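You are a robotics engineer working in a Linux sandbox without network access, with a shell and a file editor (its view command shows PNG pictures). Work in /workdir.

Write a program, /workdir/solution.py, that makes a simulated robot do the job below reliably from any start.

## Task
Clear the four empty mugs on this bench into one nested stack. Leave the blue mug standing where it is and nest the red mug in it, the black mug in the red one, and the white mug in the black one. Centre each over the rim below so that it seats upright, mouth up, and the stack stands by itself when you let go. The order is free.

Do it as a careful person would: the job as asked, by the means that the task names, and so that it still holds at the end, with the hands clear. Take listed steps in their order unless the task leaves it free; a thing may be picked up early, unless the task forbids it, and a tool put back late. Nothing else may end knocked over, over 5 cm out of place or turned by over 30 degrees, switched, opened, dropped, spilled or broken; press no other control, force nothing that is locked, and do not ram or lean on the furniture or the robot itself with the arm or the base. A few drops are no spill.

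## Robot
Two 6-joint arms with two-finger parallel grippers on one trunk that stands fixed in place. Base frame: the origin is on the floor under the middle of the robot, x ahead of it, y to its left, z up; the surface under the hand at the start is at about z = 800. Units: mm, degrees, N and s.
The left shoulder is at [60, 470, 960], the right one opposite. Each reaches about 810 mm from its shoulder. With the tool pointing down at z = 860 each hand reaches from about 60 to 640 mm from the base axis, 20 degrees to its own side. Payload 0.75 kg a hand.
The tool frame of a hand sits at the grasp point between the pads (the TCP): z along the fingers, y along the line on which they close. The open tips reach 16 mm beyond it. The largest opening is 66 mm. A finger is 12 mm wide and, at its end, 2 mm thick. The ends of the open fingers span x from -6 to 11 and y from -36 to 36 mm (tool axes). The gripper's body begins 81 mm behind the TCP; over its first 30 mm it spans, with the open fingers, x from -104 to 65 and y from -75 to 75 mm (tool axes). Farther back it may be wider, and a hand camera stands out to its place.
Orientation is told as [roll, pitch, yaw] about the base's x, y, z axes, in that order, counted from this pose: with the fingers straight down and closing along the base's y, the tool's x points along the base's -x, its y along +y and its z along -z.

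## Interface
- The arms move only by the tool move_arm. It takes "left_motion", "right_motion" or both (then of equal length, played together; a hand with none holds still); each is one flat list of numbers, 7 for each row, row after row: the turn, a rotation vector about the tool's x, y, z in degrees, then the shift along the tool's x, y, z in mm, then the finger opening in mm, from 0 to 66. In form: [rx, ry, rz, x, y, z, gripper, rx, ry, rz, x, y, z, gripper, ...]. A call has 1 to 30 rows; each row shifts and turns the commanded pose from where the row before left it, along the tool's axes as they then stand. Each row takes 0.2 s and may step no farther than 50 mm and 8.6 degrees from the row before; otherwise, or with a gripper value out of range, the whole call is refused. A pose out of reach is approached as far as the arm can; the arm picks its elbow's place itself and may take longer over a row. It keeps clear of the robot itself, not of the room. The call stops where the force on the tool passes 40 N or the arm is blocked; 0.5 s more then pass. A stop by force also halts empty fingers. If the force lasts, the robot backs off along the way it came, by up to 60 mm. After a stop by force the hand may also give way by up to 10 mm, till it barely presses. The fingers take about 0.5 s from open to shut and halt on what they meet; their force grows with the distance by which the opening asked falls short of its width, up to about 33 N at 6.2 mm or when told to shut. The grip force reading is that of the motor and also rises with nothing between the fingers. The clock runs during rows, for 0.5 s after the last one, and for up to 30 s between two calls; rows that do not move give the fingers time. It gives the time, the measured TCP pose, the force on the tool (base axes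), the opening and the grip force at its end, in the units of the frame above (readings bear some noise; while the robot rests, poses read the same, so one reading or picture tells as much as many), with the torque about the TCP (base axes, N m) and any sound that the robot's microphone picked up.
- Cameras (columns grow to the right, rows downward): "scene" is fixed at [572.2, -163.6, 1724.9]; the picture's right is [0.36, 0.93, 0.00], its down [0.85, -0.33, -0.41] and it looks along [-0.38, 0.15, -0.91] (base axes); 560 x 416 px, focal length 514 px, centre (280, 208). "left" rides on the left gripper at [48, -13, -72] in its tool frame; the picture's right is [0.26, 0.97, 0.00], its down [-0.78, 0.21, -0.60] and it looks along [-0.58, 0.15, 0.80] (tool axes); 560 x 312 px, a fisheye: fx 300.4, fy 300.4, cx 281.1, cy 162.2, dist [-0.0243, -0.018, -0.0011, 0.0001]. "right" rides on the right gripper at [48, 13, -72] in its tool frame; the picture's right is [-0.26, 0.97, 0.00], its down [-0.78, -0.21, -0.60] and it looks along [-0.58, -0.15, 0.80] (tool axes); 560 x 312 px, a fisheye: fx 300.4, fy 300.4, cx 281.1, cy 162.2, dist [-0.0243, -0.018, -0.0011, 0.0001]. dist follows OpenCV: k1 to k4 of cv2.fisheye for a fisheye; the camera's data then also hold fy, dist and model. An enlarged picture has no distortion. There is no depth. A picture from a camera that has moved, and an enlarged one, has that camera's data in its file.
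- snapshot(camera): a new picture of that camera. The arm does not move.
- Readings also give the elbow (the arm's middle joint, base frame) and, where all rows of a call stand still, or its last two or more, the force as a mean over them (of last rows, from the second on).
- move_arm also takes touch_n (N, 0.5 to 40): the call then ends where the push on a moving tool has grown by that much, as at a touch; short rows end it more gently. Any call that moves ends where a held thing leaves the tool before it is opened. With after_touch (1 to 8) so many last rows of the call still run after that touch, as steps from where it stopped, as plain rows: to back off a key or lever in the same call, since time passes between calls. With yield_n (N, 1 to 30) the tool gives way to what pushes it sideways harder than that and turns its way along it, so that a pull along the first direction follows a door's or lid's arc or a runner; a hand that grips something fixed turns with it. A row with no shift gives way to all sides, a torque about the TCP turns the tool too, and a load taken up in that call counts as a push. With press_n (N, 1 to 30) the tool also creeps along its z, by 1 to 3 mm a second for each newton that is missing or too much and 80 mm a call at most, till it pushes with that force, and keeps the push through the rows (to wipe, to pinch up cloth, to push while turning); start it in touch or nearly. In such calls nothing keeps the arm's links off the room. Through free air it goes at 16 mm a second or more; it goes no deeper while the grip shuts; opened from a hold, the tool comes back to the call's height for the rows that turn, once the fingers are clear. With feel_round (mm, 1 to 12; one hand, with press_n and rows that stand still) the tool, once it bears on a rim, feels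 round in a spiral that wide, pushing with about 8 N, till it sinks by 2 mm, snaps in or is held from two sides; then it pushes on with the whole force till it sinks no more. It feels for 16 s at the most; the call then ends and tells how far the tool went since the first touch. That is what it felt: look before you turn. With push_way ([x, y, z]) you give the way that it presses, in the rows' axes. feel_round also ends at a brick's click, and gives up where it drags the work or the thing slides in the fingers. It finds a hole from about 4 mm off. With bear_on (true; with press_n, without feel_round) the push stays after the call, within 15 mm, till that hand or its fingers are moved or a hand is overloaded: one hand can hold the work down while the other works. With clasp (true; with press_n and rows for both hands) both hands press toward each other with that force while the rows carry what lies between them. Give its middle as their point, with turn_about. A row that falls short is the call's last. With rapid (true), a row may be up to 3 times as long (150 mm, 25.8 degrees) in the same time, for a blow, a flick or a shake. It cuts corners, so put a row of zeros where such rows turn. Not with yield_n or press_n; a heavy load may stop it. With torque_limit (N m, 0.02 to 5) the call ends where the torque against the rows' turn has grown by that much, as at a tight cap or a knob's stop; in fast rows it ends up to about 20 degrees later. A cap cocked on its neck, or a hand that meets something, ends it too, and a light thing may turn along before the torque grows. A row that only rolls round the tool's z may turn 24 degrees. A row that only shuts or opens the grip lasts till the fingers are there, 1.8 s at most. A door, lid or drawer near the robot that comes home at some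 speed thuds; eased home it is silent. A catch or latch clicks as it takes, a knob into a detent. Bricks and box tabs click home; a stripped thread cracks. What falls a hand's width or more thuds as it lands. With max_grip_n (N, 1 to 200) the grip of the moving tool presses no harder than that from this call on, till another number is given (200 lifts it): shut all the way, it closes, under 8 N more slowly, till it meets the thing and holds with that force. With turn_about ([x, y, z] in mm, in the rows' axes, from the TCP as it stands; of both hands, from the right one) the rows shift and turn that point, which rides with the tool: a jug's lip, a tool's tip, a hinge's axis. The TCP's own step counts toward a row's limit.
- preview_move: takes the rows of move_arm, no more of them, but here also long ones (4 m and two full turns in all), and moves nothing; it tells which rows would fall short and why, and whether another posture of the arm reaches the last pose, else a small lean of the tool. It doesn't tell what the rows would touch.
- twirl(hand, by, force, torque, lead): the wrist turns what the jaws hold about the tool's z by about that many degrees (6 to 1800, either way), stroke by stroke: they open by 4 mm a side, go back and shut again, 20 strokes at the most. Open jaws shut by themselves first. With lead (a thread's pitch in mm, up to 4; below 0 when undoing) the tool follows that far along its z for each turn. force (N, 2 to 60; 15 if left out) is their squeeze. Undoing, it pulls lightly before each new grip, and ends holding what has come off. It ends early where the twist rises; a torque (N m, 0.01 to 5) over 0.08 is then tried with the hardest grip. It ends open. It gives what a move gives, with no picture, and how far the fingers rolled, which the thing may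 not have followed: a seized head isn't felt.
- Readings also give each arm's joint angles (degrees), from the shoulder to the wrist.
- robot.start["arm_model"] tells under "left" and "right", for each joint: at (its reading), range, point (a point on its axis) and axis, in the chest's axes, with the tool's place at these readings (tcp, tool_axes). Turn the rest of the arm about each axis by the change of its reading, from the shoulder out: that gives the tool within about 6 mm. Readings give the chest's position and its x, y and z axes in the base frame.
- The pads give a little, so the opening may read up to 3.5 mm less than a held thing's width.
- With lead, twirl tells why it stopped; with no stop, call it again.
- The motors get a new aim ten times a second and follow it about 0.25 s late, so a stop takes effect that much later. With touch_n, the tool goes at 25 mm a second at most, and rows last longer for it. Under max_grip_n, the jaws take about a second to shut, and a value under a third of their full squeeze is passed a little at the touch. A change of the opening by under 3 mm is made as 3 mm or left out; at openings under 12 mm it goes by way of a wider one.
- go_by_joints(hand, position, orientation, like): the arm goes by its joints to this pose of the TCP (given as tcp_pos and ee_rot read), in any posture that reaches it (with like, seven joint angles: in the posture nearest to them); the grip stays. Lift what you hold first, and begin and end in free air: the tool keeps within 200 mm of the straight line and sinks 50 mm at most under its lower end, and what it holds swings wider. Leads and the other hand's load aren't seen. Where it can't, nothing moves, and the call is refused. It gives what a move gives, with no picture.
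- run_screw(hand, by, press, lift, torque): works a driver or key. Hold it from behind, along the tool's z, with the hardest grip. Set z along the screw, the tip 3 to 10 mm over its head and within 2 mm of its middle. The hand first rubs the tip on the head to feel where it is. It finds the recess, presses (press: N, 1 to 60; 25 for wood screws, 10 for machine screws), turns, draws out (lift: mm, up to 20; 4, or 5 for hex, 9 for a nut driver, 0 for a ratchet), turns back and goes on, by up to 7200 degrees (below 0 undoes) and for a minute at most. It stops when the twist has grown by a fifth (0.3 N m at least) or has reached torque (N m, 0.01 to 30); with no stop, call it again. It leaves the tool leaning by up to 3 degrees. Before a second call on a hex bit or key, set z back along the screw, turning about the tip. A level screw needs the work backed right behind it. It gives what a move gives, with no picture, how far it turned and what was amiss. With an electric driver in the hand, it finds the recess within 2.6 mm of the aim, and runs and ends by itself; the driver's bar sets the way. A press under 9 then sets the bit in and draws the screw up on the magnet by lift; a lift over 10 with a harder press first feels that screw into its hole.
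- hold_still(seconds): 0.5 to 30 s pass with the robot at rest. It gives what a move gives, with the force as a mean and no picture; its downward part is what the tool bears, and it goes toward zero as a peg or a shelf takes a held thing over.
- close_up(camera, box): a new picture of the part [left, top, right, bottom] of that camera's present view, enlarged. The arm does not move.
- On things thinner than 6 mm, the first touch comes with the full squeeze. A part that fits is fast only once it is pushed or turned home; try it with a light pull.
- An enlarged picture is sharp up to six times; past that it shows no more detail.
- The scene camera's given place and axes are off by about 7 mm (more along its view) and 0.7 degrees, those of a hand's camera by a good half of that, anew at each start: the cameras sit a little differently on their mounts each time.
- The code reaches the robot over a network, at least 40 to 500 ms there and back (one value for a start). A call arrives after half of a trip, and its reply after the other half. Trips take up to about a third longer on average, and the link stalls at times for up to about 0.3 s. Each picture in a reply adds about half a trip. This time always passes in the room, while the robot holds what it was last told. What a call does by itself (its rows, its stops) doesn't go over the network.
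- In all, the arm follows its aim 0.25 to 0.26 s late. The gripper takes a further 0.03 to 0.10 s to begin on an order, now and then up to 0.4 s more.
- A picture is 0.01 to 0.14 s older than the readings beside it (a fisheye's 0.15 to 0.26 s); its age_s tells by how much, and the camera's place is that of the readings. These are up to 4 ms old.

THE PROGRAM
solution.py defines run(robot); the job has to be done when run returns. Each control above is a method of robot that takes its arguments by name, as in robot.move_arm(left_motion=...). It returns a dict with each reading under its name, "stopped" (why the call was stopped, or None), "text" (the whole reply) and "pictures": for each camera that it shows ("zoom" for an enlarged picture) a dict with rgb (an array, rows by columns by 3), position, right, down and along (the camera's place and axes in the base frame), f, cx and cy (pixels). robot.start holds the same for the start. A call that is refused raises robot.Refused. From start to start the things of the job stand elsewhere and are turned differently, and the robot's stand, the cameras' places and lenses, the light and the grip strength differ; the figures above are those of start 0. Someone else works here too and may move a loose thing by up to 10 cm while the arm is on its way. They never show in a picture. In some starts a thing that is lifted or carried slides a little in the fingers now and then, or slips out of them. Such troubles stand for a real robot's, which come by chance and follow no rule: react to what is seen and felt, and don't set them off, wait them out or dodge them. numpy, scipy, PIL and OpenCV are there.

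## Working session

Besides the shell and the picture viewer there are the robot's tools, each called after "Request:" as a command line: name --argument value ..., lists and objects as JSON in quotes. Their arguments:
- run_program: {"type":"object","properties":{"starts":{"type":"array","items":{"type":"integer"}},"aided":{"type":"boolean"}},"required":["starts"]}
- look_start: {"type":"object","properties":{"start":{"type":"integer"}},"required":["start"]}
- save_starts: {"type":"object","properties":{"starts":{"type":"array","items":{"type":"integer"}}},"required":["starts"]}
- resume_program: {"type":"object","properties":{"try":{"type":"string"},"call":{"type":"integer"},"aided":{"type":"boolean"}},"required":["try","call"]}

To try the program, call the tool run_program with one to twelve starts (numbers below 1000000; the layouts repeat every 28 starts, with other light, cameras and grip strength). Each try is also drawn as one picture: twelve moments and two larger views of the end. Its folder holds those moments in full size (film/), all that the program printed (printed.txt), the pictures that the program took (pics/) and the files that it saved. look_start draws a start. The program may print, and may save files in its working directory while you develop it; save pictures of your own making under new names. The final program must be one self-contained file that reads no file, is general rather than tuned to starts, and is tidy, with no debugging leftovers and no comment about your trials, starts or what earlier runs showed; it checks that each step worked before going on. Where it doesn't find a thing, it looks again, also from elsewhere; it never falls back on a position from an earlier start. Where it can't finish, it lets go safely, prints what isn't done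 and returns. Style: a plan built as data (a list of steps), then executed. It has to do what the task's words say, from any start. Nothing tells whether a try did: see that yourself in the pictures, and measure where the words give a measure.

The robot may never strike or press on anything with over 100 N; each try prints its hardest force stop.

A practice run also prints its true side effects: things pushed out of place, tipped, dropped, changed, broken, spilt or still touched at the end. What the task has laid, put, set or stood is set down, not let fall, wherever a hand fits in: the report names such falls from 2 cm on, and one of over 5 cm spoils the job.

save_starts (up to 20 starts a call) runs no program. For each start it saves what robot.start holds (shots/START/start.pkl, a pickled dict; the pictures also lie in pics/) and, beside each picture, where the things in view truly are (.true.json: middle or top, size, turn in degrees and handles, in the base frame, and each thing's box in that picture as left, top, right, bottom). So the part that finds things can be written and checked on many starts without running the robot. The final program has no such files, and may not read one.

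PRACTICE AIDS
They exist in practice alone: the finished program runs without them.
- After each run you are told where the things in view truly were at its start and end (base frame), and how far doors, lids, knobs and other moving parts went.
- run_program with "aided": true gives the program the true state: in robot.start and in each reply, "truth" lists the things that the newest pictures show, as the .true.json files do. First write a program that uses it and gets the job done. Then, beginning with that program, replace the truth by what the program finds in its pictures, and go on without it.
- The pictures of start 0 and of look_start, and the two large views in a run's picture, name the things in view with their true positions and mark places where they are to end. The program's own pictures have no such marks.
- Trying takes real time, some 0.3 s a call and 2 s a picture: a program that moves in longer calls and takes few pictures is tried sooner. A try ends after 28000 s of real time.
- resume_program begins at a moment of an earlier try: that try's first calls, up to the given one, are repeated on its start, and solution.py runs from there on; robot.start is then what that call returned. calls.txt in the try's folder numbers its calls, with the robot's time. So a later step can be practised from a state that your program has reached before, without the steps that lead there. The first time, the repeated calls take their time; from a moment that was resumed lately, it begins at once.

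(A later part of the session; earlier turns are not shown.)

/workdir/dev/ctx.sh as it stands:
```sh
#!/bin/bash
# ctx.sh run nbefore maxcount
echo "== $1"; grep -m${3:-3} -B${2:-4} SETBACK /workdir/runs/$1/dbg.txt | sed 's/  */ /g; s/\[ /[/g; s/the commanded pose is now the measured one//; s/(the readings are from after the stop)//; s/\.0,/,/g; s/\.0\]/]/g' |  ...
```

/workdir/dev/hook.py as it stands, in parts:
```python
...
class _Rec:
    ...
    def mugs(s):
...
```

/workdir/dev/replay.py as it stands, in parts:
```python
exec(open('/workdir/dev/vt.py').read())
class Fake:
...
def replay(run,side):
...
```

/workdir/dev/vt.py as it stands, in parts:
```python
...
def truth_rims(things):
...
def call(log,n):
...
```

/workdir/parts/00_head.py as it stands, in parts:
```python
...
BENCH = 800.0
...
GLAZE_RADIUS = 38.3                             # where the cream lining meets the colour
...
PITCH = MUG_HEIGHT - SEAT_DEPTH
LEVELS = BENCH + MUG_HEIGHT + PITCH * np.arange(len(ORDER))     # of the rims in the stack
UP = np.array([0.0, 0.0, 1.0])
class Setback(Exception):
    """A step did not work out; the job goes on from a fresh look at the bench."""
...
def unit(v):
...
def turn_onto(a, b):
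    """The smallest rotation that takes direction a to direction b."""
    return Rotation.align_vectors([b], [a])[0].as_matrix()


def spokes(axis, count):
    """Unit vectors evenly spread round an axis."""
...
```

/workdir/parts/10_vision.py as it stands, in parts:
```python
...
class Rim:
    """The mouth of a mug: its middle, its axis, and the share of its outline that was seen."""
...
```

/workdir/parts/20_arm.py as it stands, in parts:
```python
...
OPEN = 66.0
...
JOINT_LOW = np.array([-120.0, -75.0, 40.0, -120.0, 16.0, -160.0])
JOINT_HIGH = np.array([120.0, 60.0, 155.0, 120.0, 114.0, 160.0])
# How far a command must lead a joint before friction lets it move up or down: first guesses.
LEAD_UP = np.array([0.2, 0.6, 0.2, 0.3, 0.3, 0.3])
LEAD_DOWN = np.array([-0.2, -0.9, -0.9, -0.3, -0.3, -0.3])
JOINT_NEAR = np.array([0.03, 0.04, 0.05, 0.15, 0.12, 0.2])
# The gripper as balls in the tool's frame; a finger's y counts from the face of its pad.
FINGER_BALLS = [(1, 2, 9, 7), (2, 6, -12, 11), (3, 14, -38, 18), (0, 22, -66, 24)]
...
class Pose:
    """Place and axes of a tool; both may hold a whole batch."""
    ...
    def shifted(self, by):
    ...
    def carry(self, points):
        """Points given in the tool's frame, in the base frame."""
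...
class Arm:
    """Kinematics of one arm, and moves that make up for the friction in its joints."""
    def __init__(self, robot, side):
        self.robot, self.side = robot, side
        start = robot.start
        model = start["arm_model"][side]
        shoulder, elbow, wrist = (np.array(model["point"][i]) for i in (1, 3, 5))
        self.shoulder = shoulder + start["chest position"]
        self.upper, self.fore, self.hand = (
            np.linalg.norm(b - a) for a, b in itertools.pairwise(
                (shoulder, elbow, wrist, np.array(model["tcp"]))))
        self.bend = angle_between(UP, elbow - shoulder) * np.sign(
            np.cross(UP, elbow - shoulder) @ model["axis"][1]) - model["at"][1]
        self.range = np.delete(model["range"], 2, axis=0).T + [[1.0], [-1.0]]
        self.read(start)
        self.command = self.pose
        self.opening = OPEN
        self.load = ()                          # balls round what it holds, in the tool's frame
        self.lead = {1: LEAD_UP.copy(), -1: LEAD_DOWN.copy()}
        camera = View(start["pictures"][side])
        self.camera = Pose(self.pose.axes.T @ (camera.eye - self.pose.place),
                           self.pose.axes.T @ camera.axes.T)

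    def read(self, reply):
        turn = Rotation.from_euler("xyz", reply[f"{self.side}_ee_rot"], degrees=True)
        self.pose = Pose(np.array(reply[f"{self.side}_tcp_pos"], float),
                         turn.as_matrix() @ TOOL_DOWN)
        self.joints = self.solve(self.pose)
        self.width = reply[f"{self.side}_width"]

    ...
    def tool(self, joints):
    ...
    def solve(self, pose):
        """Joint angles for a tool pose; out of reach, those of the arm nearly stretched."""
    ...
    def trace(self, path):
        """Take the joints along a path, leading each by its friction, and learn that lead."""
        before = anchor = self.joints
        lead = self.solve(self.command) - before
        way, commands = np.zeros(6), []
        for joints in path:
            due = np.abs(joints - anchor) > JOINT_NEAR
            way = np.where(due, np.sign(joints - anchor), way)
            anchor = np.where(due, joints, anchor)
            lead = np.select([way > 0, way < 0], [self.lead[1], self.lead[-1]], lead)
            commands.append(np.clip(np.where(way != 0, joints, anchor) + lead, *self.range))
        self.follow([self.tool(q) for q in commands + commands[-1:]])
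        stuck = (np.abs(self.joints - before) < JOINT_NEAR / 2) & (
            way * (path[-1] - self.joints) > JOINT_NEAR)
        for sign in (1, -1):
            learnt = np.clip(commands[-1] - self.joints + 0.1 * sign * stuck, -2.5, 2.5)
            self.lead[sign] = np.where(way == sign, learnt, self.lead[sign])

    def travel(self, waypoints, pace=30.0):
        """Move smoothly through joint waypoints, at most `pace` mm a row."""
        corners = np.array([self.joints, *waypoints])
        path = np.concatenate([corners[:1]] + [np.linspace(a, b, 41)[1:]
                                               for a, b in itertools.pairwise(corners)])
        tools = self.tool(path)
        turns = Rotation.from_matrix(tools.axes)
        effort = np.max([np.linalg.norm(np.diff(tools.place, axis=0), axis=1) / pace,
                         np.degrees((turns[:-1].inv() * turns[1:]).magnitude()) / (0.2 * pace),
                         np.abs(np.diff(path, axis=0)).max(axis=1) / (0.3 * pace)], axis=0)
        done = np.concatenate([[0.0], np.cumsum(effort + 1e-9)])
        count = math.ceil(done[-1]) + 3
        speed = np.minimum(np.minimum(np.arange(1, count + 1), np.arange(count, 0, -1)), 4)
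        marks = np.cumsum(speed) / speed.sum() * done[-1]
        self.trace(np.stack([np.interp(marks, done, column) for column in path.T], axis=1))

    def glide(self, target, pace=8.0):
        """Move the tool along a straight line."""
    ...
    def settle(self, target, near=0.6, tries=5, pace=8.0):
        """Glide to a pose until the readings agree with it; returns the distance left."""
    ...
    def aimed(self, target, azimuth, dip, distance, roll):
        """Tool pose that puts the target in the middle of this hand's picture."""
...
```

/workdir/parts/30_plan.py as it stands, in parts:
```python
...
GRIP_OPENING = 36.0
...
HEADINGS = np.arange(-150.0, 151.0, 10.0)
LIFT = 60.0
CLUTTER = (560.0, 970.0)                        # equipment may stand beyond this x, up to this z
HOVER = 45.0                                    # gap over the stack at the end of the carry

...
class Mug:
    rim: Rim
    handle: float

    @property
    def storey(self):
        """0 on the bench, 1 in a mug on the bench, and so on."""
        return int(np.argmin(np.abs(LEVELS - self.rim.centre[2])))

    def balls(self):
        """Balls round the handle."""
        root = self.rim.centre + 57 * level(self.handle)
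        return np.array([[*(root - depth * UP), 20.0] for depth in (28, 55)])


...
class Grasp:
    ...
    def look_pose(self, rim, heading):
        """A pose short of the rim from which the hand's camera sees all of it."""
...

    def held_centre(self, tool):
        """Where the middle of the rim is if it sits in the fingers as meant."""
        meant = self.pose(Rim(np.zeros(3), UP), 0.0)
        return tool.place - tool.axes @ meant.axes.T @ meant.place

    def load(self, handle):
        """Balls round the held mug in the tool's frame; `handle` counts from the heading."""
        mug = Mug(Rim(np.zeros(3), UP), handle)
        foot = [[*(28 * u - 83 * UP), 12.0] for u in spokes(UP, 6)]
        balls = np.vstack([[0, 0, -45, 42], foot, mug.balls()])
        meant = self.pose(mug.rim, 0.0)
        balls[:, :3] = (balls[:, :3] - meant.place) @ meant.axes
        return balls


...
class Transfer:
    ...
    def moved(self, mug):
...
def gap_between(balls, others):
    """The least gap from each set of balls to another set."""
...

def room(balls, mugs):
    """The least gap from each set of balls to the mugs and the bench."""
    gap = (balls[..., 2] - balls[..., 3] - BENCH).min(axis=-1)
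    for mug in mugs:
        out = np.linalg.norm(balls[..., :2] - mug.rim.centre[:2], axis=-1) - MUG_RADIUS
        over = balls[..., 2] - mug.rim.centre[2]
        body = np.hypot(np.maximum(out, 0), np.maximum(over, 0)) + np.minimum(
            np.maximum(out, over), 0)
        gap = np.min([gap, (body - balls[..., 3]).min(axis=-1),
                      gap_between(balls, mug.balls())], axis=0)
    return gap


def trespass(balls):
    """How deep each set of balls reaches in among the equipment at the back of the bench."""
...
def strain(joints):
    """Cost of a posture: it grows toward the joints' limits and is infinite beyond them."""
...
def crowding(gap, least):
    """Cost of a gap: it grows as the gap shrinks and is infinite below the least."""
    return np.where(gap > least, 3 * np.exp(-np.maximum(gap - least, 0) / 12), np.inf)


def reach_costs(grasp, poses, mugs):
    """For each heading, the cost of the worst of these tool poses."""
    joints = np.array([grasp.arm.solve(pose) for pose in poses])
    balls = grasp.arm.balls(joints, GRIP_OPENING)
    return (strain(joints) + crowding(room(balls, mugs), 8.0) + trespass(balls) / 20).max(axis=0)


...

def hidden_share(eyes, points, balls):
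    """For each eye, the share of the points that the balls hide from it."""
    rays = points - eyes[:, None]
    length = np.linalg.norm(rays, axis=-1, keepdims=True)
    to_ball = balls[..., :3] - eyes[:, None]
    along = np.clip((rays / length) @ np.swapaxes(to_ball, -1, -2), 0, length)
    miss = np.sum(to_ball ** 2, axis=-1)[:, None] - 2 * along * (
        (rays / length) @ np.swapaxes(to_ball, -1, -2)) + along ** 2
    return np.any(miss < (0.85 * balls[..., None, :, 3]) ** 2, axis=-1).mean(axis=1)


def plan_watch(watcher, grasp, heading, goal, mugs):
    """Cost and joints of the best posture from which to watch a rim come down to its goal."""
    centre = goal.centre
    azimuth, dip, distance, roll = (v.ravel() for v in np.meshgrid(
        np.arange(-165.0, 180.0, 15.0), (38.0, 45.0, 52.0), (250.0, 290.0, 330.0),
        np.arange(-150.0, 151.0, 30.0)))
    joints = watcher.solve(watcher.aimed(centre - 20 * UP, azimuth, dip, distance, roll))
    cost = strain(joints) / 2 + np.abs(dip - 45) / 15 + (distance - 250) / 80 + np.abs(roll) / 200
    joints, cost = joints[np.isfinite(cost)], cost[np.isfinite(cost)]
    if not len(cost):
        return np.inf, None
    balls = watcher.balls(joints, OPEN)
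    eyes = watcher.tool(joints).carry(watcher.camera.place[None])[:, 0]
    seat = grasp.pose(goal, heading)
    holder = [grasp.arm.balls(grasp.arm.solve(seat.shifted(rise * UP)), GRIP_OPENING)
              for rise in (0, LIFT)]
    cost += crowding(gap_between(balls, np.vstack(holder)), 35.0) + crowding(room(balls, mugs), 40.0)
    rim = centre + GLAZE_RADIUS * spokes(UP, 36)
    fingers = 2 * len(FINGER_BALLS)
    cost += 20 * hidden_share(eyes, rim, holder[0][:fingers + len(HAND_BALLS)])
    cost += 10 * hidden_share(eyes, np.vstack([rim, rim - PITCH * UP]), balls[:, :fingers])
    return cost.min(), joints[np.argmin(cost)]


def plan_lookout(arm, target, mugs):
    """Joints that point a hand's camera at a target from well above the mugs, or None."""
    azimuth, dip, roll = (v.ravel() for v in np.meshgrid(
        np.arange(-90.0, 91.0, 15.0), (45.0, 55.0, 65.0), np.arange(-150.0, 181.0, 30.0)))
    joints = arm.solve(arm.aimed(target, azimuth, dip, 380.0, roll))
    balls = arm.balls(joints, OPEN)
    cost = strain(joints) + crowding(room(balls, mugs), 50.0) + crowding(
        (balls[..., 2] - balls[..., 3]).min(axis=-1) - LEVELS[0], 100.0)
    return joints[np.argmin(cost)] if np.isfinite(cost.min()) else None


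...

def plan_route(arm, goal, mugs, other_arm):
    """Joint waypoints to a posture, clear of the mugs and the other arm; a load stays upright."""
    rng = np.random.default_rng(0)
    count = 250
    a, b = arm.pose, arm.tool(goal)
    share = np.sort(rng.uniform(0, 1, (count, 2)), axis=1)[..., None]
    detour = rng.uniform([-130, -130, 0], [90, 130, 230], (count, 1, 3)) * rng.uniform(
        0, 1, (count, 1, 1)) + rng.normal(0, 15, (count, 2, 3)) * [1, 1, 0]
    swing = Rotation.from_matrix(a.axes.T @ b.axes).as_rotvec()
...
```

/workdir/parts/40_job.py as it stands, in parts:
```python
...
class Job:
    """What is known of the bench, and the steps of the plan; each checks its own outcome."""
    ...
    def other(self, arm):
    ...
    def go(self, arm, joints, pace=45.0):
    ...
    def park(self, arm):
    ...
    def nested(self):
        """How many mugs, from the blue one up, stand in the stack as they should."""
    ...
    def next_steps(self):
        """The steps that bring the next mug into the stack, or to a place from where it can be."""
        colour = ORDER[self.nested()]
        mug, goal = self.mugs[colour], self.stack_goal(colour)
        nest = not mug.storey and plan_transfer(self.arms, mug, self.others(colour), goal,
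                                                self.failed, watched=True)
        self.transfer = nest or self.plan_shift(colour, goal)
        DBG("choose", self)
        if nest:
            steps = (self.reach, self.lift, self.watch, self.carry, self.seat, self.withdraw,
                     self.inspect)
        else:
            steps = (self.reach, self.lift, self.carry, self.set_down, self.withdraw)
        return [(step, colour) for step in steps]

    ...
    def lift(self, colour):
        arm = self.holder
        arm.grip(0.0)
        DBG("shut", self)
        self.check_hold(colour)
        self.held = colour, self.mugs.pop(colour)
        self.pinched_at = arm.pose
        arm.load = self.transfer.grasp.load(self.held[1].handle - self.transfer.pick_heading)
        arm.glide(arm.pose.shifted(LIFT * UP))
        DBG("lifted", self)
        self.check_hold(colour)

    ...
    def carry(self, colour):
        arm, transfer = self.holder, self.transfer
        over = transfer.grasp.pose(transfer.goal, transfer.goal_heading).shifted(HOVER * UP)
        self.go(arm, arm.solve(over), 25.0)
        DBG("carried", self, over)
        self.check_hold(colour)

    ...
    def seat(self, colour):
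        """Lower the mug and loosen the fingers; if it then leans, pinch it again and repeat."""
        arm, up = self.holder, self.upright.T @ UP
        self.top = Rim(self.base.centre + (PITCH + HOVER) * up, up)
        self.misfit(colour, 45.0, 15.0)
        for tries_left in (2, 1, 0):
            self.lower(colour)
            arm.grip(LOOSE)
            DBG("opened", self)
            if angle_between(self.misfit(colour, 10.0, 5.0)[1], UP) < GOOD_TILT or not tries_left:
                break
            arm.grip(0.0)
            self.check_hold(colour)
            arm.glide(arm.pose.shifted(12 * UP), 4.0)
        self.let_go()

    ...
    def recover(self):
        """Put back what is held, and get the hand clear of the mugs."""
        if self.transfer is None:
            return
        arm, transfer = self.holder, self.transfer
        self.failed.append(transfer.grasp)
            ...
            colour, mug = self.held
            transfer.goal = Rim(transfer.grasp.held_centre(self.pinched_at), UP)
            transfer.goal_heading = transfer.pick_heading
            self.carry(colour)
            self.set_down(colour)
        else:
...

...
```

```bash
cd /workdir
cat > dev/sub.py <<'EOF'
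def sub(p,*pairs):
    p='/workdir/'+p;s=open(p).read()
    for a,b in pairs:
        if isinstance(a,tuple): a=s[s.index(a[0]):s.index(a[1],s.index(a[0])) if a[1] else len(s)]
        assert a in s,(p,a)
        s=s.replace(a,b)
    open(p,'w').write(s)
EOF
python3 - <<'EOF'
exec(open('/workdir/dev/sub.py').read())
sub('parts/20_arm.py',
(("# How far a command must lead","JOINT_NEAR"),'''# A moving joint trails its command by its sag plus, against the motion, its friction.
JOINT_SAG = np.array([0.0, -0.4, 0.0, 0.0, -0.1, 0.0])
JOINT_FRICTION = np.array([0.17, 0.95, 0.5, 0.3, 0.35, 0.3])
'''),
("        self.lead = {1: LEAD_UP.copy(), -1: LEAD_DOWN.copy()}\n","        self.sag, self.friction, self.way = JOINT_SAG, JOINT_FRICTION, np.zeros(6)\n"),
('''leading each by its friction, and learn that lead."""''','''leading each by its sag and friction, and learn those."""'''),
("            lead = np.select([way > 0, way < 0], [self.lead[1], self.lead[-1]], lead)\n","            lead = np.where(way != 0, self.sag + way * self.friction, lead)\n"),
(("        for sign in (1, -1):\n            learnt","    def travel"),'''        trail = commands[-1] - self.joints + 0.1 * way * stuck
        if np.abs(self.joints - before).max() < 20:
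            turned = way * self.way < 0
            self.friction = np.clip(self.friction + turned * way * (trail - lead) / 2,
                                    0.4 * JOINT_FRICTION, 1.8 * JOINT_FRICTION)
        self.sag = np.where(way != 0, np.clip(trail - way * self.friction, -2.0, 2.0), self.sag)
        self.way = np.where(way != 0, way, self.way)

'''),
('''        corners = np.array([self.joints, *waypoints])
''','''        if not len(self.load):
            self.sag = JOINT_SAG
        corners = np.array([self.joints, *waypoints])
'''),
)
sub('parts/30_plan.py',
("LIFT = 60.0\n","LIFT = 60.0                                     # takes the fingers off a rim\nCARRY = 32.0                                    # a mug travels this low over the bench\n"),
("HOVER = 45.0                                    # gap over the stack at the end of the carry","HOVER = 45.0                                    # gap over the stack before the camera steers\nASIDE = 55.0                                    # a mug waits this far aside while the stack is measured"),
('''    def held_centre(self, tool):
        """Where the middle of the rim is if it sits in the fingers as meant."""
        meant = self.pose(Rim(np.zeros(3), UP), 0.0)
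        return tool.place - tool.axes @ meant.axes.T @ meant.place
''','''    def wait_pose(self, rim, heading):
        back = unit((self.arm.shoulder - rim.centre) * [1, 1, 0])
        return self.pose(rim, heading).shifted(HOVER * UP + ASIDE * back)

    def held_centre(self, tool):
        """Where the middle of the rim is if it sits in the fingers as meant."""
        meant = self.pose(Rim(np.zeros(3), UP), 0.0)
        return tool.place - tool.axes @ meant.axes.T @ meant.place
'''),
('''        """Balls round the held mug in the tool's frame; `handle` counts from the heading."""
        mug = Mug(Rim(np.zeros(3), UP), handle)
        foot = [[*(28 * u - 83 * UP), 12.0] for u in spokes(UP, 6)]
        balls = np.vstack([[0, 0, -45, 42], foot, mug.balls()])
''','''        """Balls round the held mug in the tool's frame; `handle` counts from the heading.

        The first two lie on its axis, the upper one first.
        """
        mug = Mug(Rim(np.zeros(3), UP), handle)
        foot = [[*(28 * u - 83 * UP), 12.0] for u in spokes(UP, 6)]
        balls = np.vstack([[0, 0, -20, 42], [0, 0, -55, 40], foot, mug.balls()])
'''),
('''def room(balls, mugs):
    """The least gap from each set of balls to the mugs and the bench."""
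    gap = (balls[..., 2] - balls[..., 3] - BENCH).min(axis=-1)
''','''def over_bench(balls):
    return (balls[..., 2] - balls[..., 3] - BENCH).min(axis=-1)


def room(balls, mugs):
    """The least gap from each set of balls to the mugs."""
    gap = np.full(balls.shape[:-2], np.inf)
'''),
("3 * np.exp(-np.maximum(gap - least, 0) / 12)","3 * np.exp(-np.maximum(gap - least, 0) / 15)"),
("    return (strain(joints) + crowding(room(balls, mugs), 8.0) + trespass(balls) / 20).max(axis=0)",
 "    gap = np.minimum(room(balls, mugs), over_bench(balls) + 10)\n    return (strain(joints) + crowding(gap, 18.0) + trespass(balls) / 20).max(axis=0)"),
("(0.85 * balls[..., None, :, 3]) ** 2","(size * balls[..., None, :, 3]) ** 2"),
("def hidden_share(eyes, points, balls):","def hidden_share(eyes, points, balls, size):"),
("the share of the points that the balls hide from it.","the share of the points hidden by the balls, scaled by `size`."),
("watcher.aimed(centre - 20 * UP, azimuth","watcher.aimed(centre, azimuth"),
("(250.0, 290.0, 330.0)","(240.0, 280.0, 320.0)"),("(distance - 250) / 80","(distance - 240) / 80"),
(("    seat = grasp.pose(goal, heading)\n","    return cost.min(), joints"),'''    seat = grasp.pose(goal, heading)
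    seated, raised, waiting = (
        grasp.arm.balls(grasp.arm.solve(pose), GRIP_OPENING)
        for pose in (seat, seat.shifted(LIFT * UP), grasp.wait_pose(goal, heading)))
    cost += crowding(gap_between(balls, np.vstack([seated, raised, waiting])), 45.0)
    cost += crowding(room(balls, mugs), 40.0) + trespass(balls) / 20
    rim = centre + GLAZE_RADIUS * spokes(UP, 36)
    rims = np.vstack([rim - PITCH * UP, rim, rim + HOVER * UP])
    cost += 20 * hidden_share(eyes, rim, seated, 0.85)
    cost += 20 * hidden_share(eyes, rim - PITCH * UP, waiting, 0.85)
    cost += 25 * hidden_share(eyes, rims, balls[:, :2 * len(FINGER_BALLS)], 1.3)
'''),
('''    cost = strain(joints) + crowding(room(balls, mugs), 50.0) + crowding(
        (balls[..., 2] - balls[..., 3]).min(axis=-1) - LEVELS[0], 100.0)
''','''    cost = strain(joints) + crowding(room(balls, mugs), 50.0) + crowding(over_bench(balls), 190.0)
'''),
(("def plan_route(",None),'''def rate_routes(arm, corners, mugs, other_arm):
    """Costs of routes through joint waypoints; infinite for one that may touch something."""
    path = np.concatenate([np.linspace(corners[:, k], corners[:, k + 1], 8, axis=1)
                           for k in range(corners.shape[1] - 1)], axis=1)
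    balls = arm.balls(path, arm.opening, arm.load)
    other_balls = other_arm.balls(other_arm.joints, other_arm.opening, other_arm.load)
    gap = np.min([room(balls, mugs), over_bench(balls) + 30,
                  gap_between(balls, other_balls) - 15], axis=0)
    tools = arm.tool(path)
    # Near its ends a route may be as tight as they are.
    from_ends = np.linalg.norm(tools.place[:, :, None] - tools.place[:, None, [0, -1]], axis=-1)
    end_gaps = gap[:, None, [0, -1]]
    wanted = np.minimum((end_gaps + 0.25 * from_ends).min(axis=-1), 55.0)
    least = np.minimum((end_gaps + 0.05 * from_ends).min(axis=-1) - 8, 22.0)
    outside = np.maximum(JOINT_LOW - corners, corners - JOINT_HIGH)[:, 1:-1].max(axis=(1, 2))
    cost = (np.abs(np.diff(path, axis=1)).max(axis=2).sum(axis=1) + 20 * np.maximum(outside, 0)
            + 8 * np.maximum(wanted - gap, 0).max(axis=1) + 4 * trespass(balls).max(axis=1))
    if len(arm.load):                           # keep it upright, and low in case it slips
        steps = np.linalg.norm(np.diff(tools.place, axis=1), axis=-1)
        axis = tools.axes[:, 1:] @ arm.load_axis
        cost += np.sum(steps * (np.degrees(np.arccos(np.clip(axis[..., 2], -1, 1))) / 40
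                                + (tools.place[:, 1:, 2] - LEVELS[0]) / 150), axis=1)
    return cost + 1e4 * np.maximum(least - gap, 0).max(axis=1), np.all(gap >= least, axis=1)


def plan_route(arm, goal, mugs, other_arm):
    """Joint waypoints to a posture, clear of the mugs and the other arm: a random search."""
    rng = np.random.default_rng(arm.routes)
    arm.routes += 1
    count, vias = 160, 3
    start, end = arm.pose.place, arm.tool(goal).place
    share = np.sort(rng.uniform(0, 1, (count, vias, 1)), axis=1)
    place = start + share * (end - start)
    if len(arm.load):
        place[:count // 2, :2, 2], place[:count // 2, 2, 2] = min(start[2], end[2]), end[2]
    place += rng.uniform([-130, -130, 0], [90, 130, 230], (count, 1, 3)) * rng.uniform(
        0, 1, (count, 1, 3)) ** [1, 1, 2]
    share[0, :, 0] = np.linspace(0, 1, vias + 2)[1:-1]
    place[0] = arm.tool(arm.joints + share[0] * (goal - arm.joints)).place
    for scatter in (50.0, 30.0, 15.0, 0.0):
        axes = arm.tool(arm.joints + share * (goal - arm.joints)).axes
        if len(arm.load):
            axes = turn_onto(axes @ arm.load_axis, UP) @ axes
        ends = [np.broadcast_to(joints, (count, 1, 6)) for joints in (arm.joints, goal)]
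        corners = np.concatenate([ends[0], arm.solve(Pose(place, axes)), ends[1]], axis=1)
        cost, clear = rate_routes(arm, corners, mugs, other_arm)
        best = np.argmin(cost)
        if clear[best] and cost[best] < np.abs(goal - arm.joints).max() + 25:
            break
        vary = rng.normal(0, scatter, (count, vias, 4)) * (rng.uniform(0, 1, (count, vias, 4)) < 0.5)
        vary[0] = 0
        place, share = place[best] + vary[..., :3], np.clip(share[best] + vary[..., 3:] / 300, 0, 1)
    if not clear[best]:
        raise Setback(f"there is no clear way for the {arm.side} arm")
    return list(corners[best, 1:])


'''),
)
sub('parts/00_head.py',('''    """The smallest rotation that takes direction a to direction b."""
    return Rotation.align_vectors([b], [a])[0].as_matrix()
''','''    """The smallest rotation (or rotations) that takes direction a to direction b."""
    normal = np.cross(a, b)
    sine = np.linalg.norm(normal, axis=-1, keepdims=True)
    turn = normal / (sine + 1e-12) * np.arctan2(sine, np.sum(a * b, axis=-1, keepdims=True))
    return Rotation.from_rotvec(turn.reshape(-1, 3)).as_matrix().reshape(*turn.shape, 3)
'''))
sub('parts/20_arm.py',("    def read(self, reply):",'''    @property
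    def load_axis(self):
        return unit(self.load[0, :3] - self.load[1, :3])

    def read(self, reply):'''),
("        self.opening = OPEN\n","        self.opening = OPEN\n        self.routes = 0                         # planned so far: each search takes a new seed\n"))
sub('parts/40_job.py',
("(self.reach, self.lift, self.watch, self.carry, self.seat, self.withdraw,","(self.reach, self.lift, self.carry, self.watch, self.seat, self.withdraw,"),
('''        arm.glide(arm.pose.shifted(LIFT * UP))
        DBG("lifted", self)''','''        arm.settle(arm.pose.shifted(CARRY * UP), near=8.0, tries=2)
        DBG("lifted", self)'''),
('''        over = transfer.grasp.pose(transfer.goal, transfer.goal_heading).shifted(HOVER * UP)
''','''        if transfer.watch_posture is None:
            over = transfer.grasp.pose(transfer.goal, transfer.goal_heading).shifted(CARRY * UP)
        else:
            over = transfer.grasp.wait_pose(transfer.goal, transfer.goal_heading)
'''),
('''        arm, up = self.holder, self.upright.T @ UP
''','''        arm, transfer, up = self.holder, self.transfer, self.upright.T @ UP
        arm.glide(transfer.grasp.pose(transfer.goal, transfer.goal_heading).shifted(HOVER * UP))
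'''),
('''            transfer.goal_heading = transfer.pick_heading
''','''            transfer.goal_heading, transfer.watch_posture = transfer.pick_heading, None
            self.park(self.watcher)
'''),
)
EOF
dev/build.sh
cat > /tmp/t8.py <<'EOF'
exec(open('/workdir/dev/vt.py').read())
DBG=lambda *a:None
class Fake:
    def __init__(s,st): s.start=st
C=['red','blue','black','white']
def fake_travel(arm,way,pace=0):
    path=np.concatenate([np.linspace(a,b,20) for a,b in itertools.pairwise([arm.joints,*way])]);b=arm.balls(path,arm.opening,arm.load)
    o=job.other(arm);g=min(room(b,list(job.mugs.values())).min(),99);ga=min(gap_between(b,o.balls(o.joints,o.opening,o.load)).min(),99)
    GAP.append((g,ga));
    if len(arm.load):
        t=arm.tool(path).place;st=np.linalg.norm(np.diff(t,axis=0),axis=1);LOW.append('%d/%d'%(st[t[1:,2]<950].sum(),st.sum()))
    arm.joints=way[-1];arm.pose=arm.tool(way[-1])
Arm.travel=fake_travel
def put(arm,pose): arm.pose=pose;arm.joints=arm.solve(pose)
for s in map(int,sys.argv[1:]):
    st=pickle.load(open(f'/workdir/shots/{s}/start.pkl','rb'));job=Job(Fake(st))
    T=truth_rims(json.load(open(f'/workdir/shots/{s}/pics/000_scene.true.json'))['things'])
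    o='';t0=time.time();GAP=[];LOW=[]
    for a in job.arms: job.park(a)
    job.mugs={c:Mug(Rim(t[0],UP),t[1]) for c,t in zip(C,T)}
    job.spots=[m.rim.centre for m in job.mugs.values()]
    while job.nested()<4:
        try:
            steps=job.next_steps();t=job.transfer;c=steps[0][1];g=t.grasp;a=g.arm;m=job.mugs[c]
            o+=' | %s%s%d%+d %d>%d c%.1f'%('' if len(steps)>5 else 'SHIFT%s '%t.goal.centre[:2].astype(int),g.arm.side[0],g.lean,g.side,t.pick_heading,t.goal_heading,t.cost)
            a.opening=36;job.go(a,a.solve(g.look_pose(m.rim,t.pick_heading)))
            put(a,g.pose(m.rim,t.pick_heading).shifted(CARRY*UP));job.mugs.pop(c);a.opening=0;a.load=g.load(m.handle-t.pick_heading);a.width=5
            job.carry(c)
            if t.watch_posture is not None: job.go(job.watcher,t.watch_posture)
            a.load=();a.opening=30;put(a,g.pose(t.goal,t.goal_heading).shifted(LIFT*UP));job.mugs[c]=t.moved(m)
            for a in job.arms: job.park(a)
        except Setback as e: o+=' !!!'+str(e);break
    print(s,o,'gap',np.min(GAP,0).round(),*LOW,'%.0fs'%(time.time()-t0))
EOF
python3 /tmp/t8.py $(seq 0 13) > /tmp/o1 & python3 /tmp/t8.py $(seq 14 27) > /tmp/o2; wait; cat /tmp/o1 /tmp/o2
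```

```text
0  | l35+1 -90>-50 c6.6 | r25-1 50>40 c6.4 | r35-1 110>40 c7.2 gap [32. 75.] 42/193 44/391 40/363 14s
1  | l25+1 -90>-40 c5.7 | l35+1 -20>-50 c7.0 | r45-1 0>50 c8.8 gap [32. 75.] 50/211 36/359 29/385 12s
2  | l15+1 40>-30 c5.8 | r35-1 30>50 c8.9 | SHIFT[520 -20] r35-1 -40>30 c3.9 | l45+1 -60>-50 c11.5 gap [32. 75.] 38/209 54/371 236/236 40/480 16s
3  | l35+1 -100>-50 c6.4 | l45+1 -60>-60 c8.4 | r45-1 140>50 c8.1 gap [33. 76.] 50/188 38/362 28/345 15s
4  | l15+1 -120>-50 c5.1 | r45-1 70>60 c8.0 | SHIFT[340 -60] r15-1 80>50 c1.4 | l45-1 -20>-90 c9.1 gap [24. 78.] 44/164 43/372 129/129 128/591 16s
5  | l15+1 -90>-50 c5.3 | l35+1 -30>-50 c7.2 | r45-1 120>50 c7.9 gap [32. 76.] 41/187 34/366 35/405 14s
6  | r25-1 40>70 c6.3 | r25-1 50>40 c6.7 | r25-1 60>40 c7.1 gap [32. 84.] 44/308 41/397 37/396 11s
7  | l15+1 60>-50 c5.5 | l25+1 -60>-40 c6.9 | SHIFT[460   0] r45-1 90>80 c4.7 | l45+1 -90>-50 c10.3 gap [32. 83.] 90/296 57/365 132/132 146/541 13s
8  | l35+1 -90>-50 c6.9 | l45+1 20>-60 c7.5 | r45-1 130>50 c7.9 gap [33. 76.] 138/351 33/310 35/351 9s
9  | l35+1 -120>-50 c6.3 | r25-1 40>40 c6.0 | r35-1 -70>50 c7.3 gap [32. 76.] 51/203 131/452 35/415 14s
10  | l15+1 -10>-80 c5.3 | l25+1 -40>-40 c6.1 | SHIFT[400 -20] r15-1 -10>20 c1.6 | l45+1 -100>-50 c8.6 gap [32. 75.] 43/253 46/389 128/128 35/503 11s
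11  | l35+1 -90>-50 c6.6 | l45-1 -90>-80 c8.0 | r45+1 -20>80 c9.0 gap [33. 76.] 239/385 35/311 42/411 9s
12  | l25+1 20>-40 c6.2 | r25-1 60>40 c6.5 | r35+1 110>80 c7.5 gap [32. 61.] 70/250 58/417 51/405 11s
13  | l25+1 -80>-40 c5.7 | l35+1 -60>-50 c7.0 | r45-1 110>50 c7.5 gap [32. 59.] 104/308 40/370 32/389 14s
14  | l25+1 40>-40 c6.0 | r15-1 10>50 c6.2 | r35-1 100>60 c6.9 gap [32. 81.] 161/341 39/377 40/399 15s
15  | l25+1 -70>-40 c6.1 | r35-1 50>50 c10.3 | r45-1 -20>50 c8.6 gap [32. 76.] 185/318 43/392 34/407 12s
16  | l45+1 -110>-50 c10.1 | r35-1 40>60 c8.8 | r35-1 -60>30 c7.7 gap [24. 54.] 215/379 28/382 39/411 8s
17  | l35+1 -90>-50 c6.4 | l45+1 -70>-60 c7.7 | r35+1 110>80 c7.3 gap [33. 65.] 205/401 40/339 35/388 11s
18  | l35+1 0>-50 c6.5 | l45+1 -70>-60 c7.7 | r45-1 110>50 c7.4 gap [33. 76.] 36/205 53/362 32/363 14s
19  | l25+1 50>-40 c5.9 | l35+1 -60>-50 c7.1 | r45+1 120>90 c7.7 gap [32. 76.] 66/269 40/366 33/400 15s
20  | l35+1 20>-50 c6.3 | r15-1 10>50 c6.0 | r35-1 100>60 c7.0 gap [32. 77.] 44/209 53/371 55/427 16s
21  | l35+1 -80>-50 c6.5 | l45+1 -20>-50 c8.6 | r45-1 60>50 c7.7 gap [33. 35.] 78/284 42/363 38/406 11s
22  | l25+1 -140>-40 c5.9 | r25-1 70>40 c6.4 | r45-1 80>50 c7.1 gap [32. 96.] 43/182 40/356 62/453 14s
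23  | l25+1 40>-40 c6.0 | r25-1 30>40 c6.7 | r45-1 90>50 c7.2 gap [32. 97.] 66/264 39/375 44/418 14s
24  | l25+1 -110>-40 c6.1 | l45-1 -110>-100 c7.2 | r45-1 100>50 c7.1 gap [32. 96.] 157/316 39/312 28/401 11s
25  | l25+1 -110>-40 c6.0 | r35-1 70>60 c8.5 | r45-1 90>50 c7.4 gap [32. 57.] 106/240 43/386 30/411 11s
26  | r25+1 80>120 c6.0 | r25-1 30>40 c6.2 | r25-1 90>40 c6.7 gap [32. 99.] 172/406 34/377 52/432 12s
27  | l15+1 60>-50 c5.6 | r45-1 70>60 c7.5 | SHIFT[ 340 -100] r15-1 -40>60 c1.4 | l35-1 -40>-80 c10.9 gap [26. 81.] 81/278 34/350 112/112 206/627 13s
```

```bash
cd /workdir; ls; ls parts dev runs; wc -l parts/*.py
```

```text
__pycache__
dev
parts
pics
runs
shots
solution.py
start0
dev:
build.sh
ctx.sh
fails.py
hook.py
kin_test.py
mont.py
pics.py
probe_base.py
replay.py
sub.py
vt.py

parts:
00_head.py
10_vision.py
15_mugs.py
20_arm.py
30_plan.py
40_job.py

runs:
003_start0
004_start0
005_start0
006_start1
006_start16
006_start24
006_start26
006_start3
006_start5
006_start6
006_start9
007_start0
008_start0
009_start0
010_start0
011_start0
012_start1
012_start2
012_start4
012_start7
013_start10
013_start11
013_start16
013_start2
013_start4
013_start8
   88 parts/00_head.py
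  169 parts/10_vision.py
   84 parts/15_mugs.py
  226 parts/20_arm.py
  269 parts/30_plan.py
  347 parts/40_job.py
 1183 total
```

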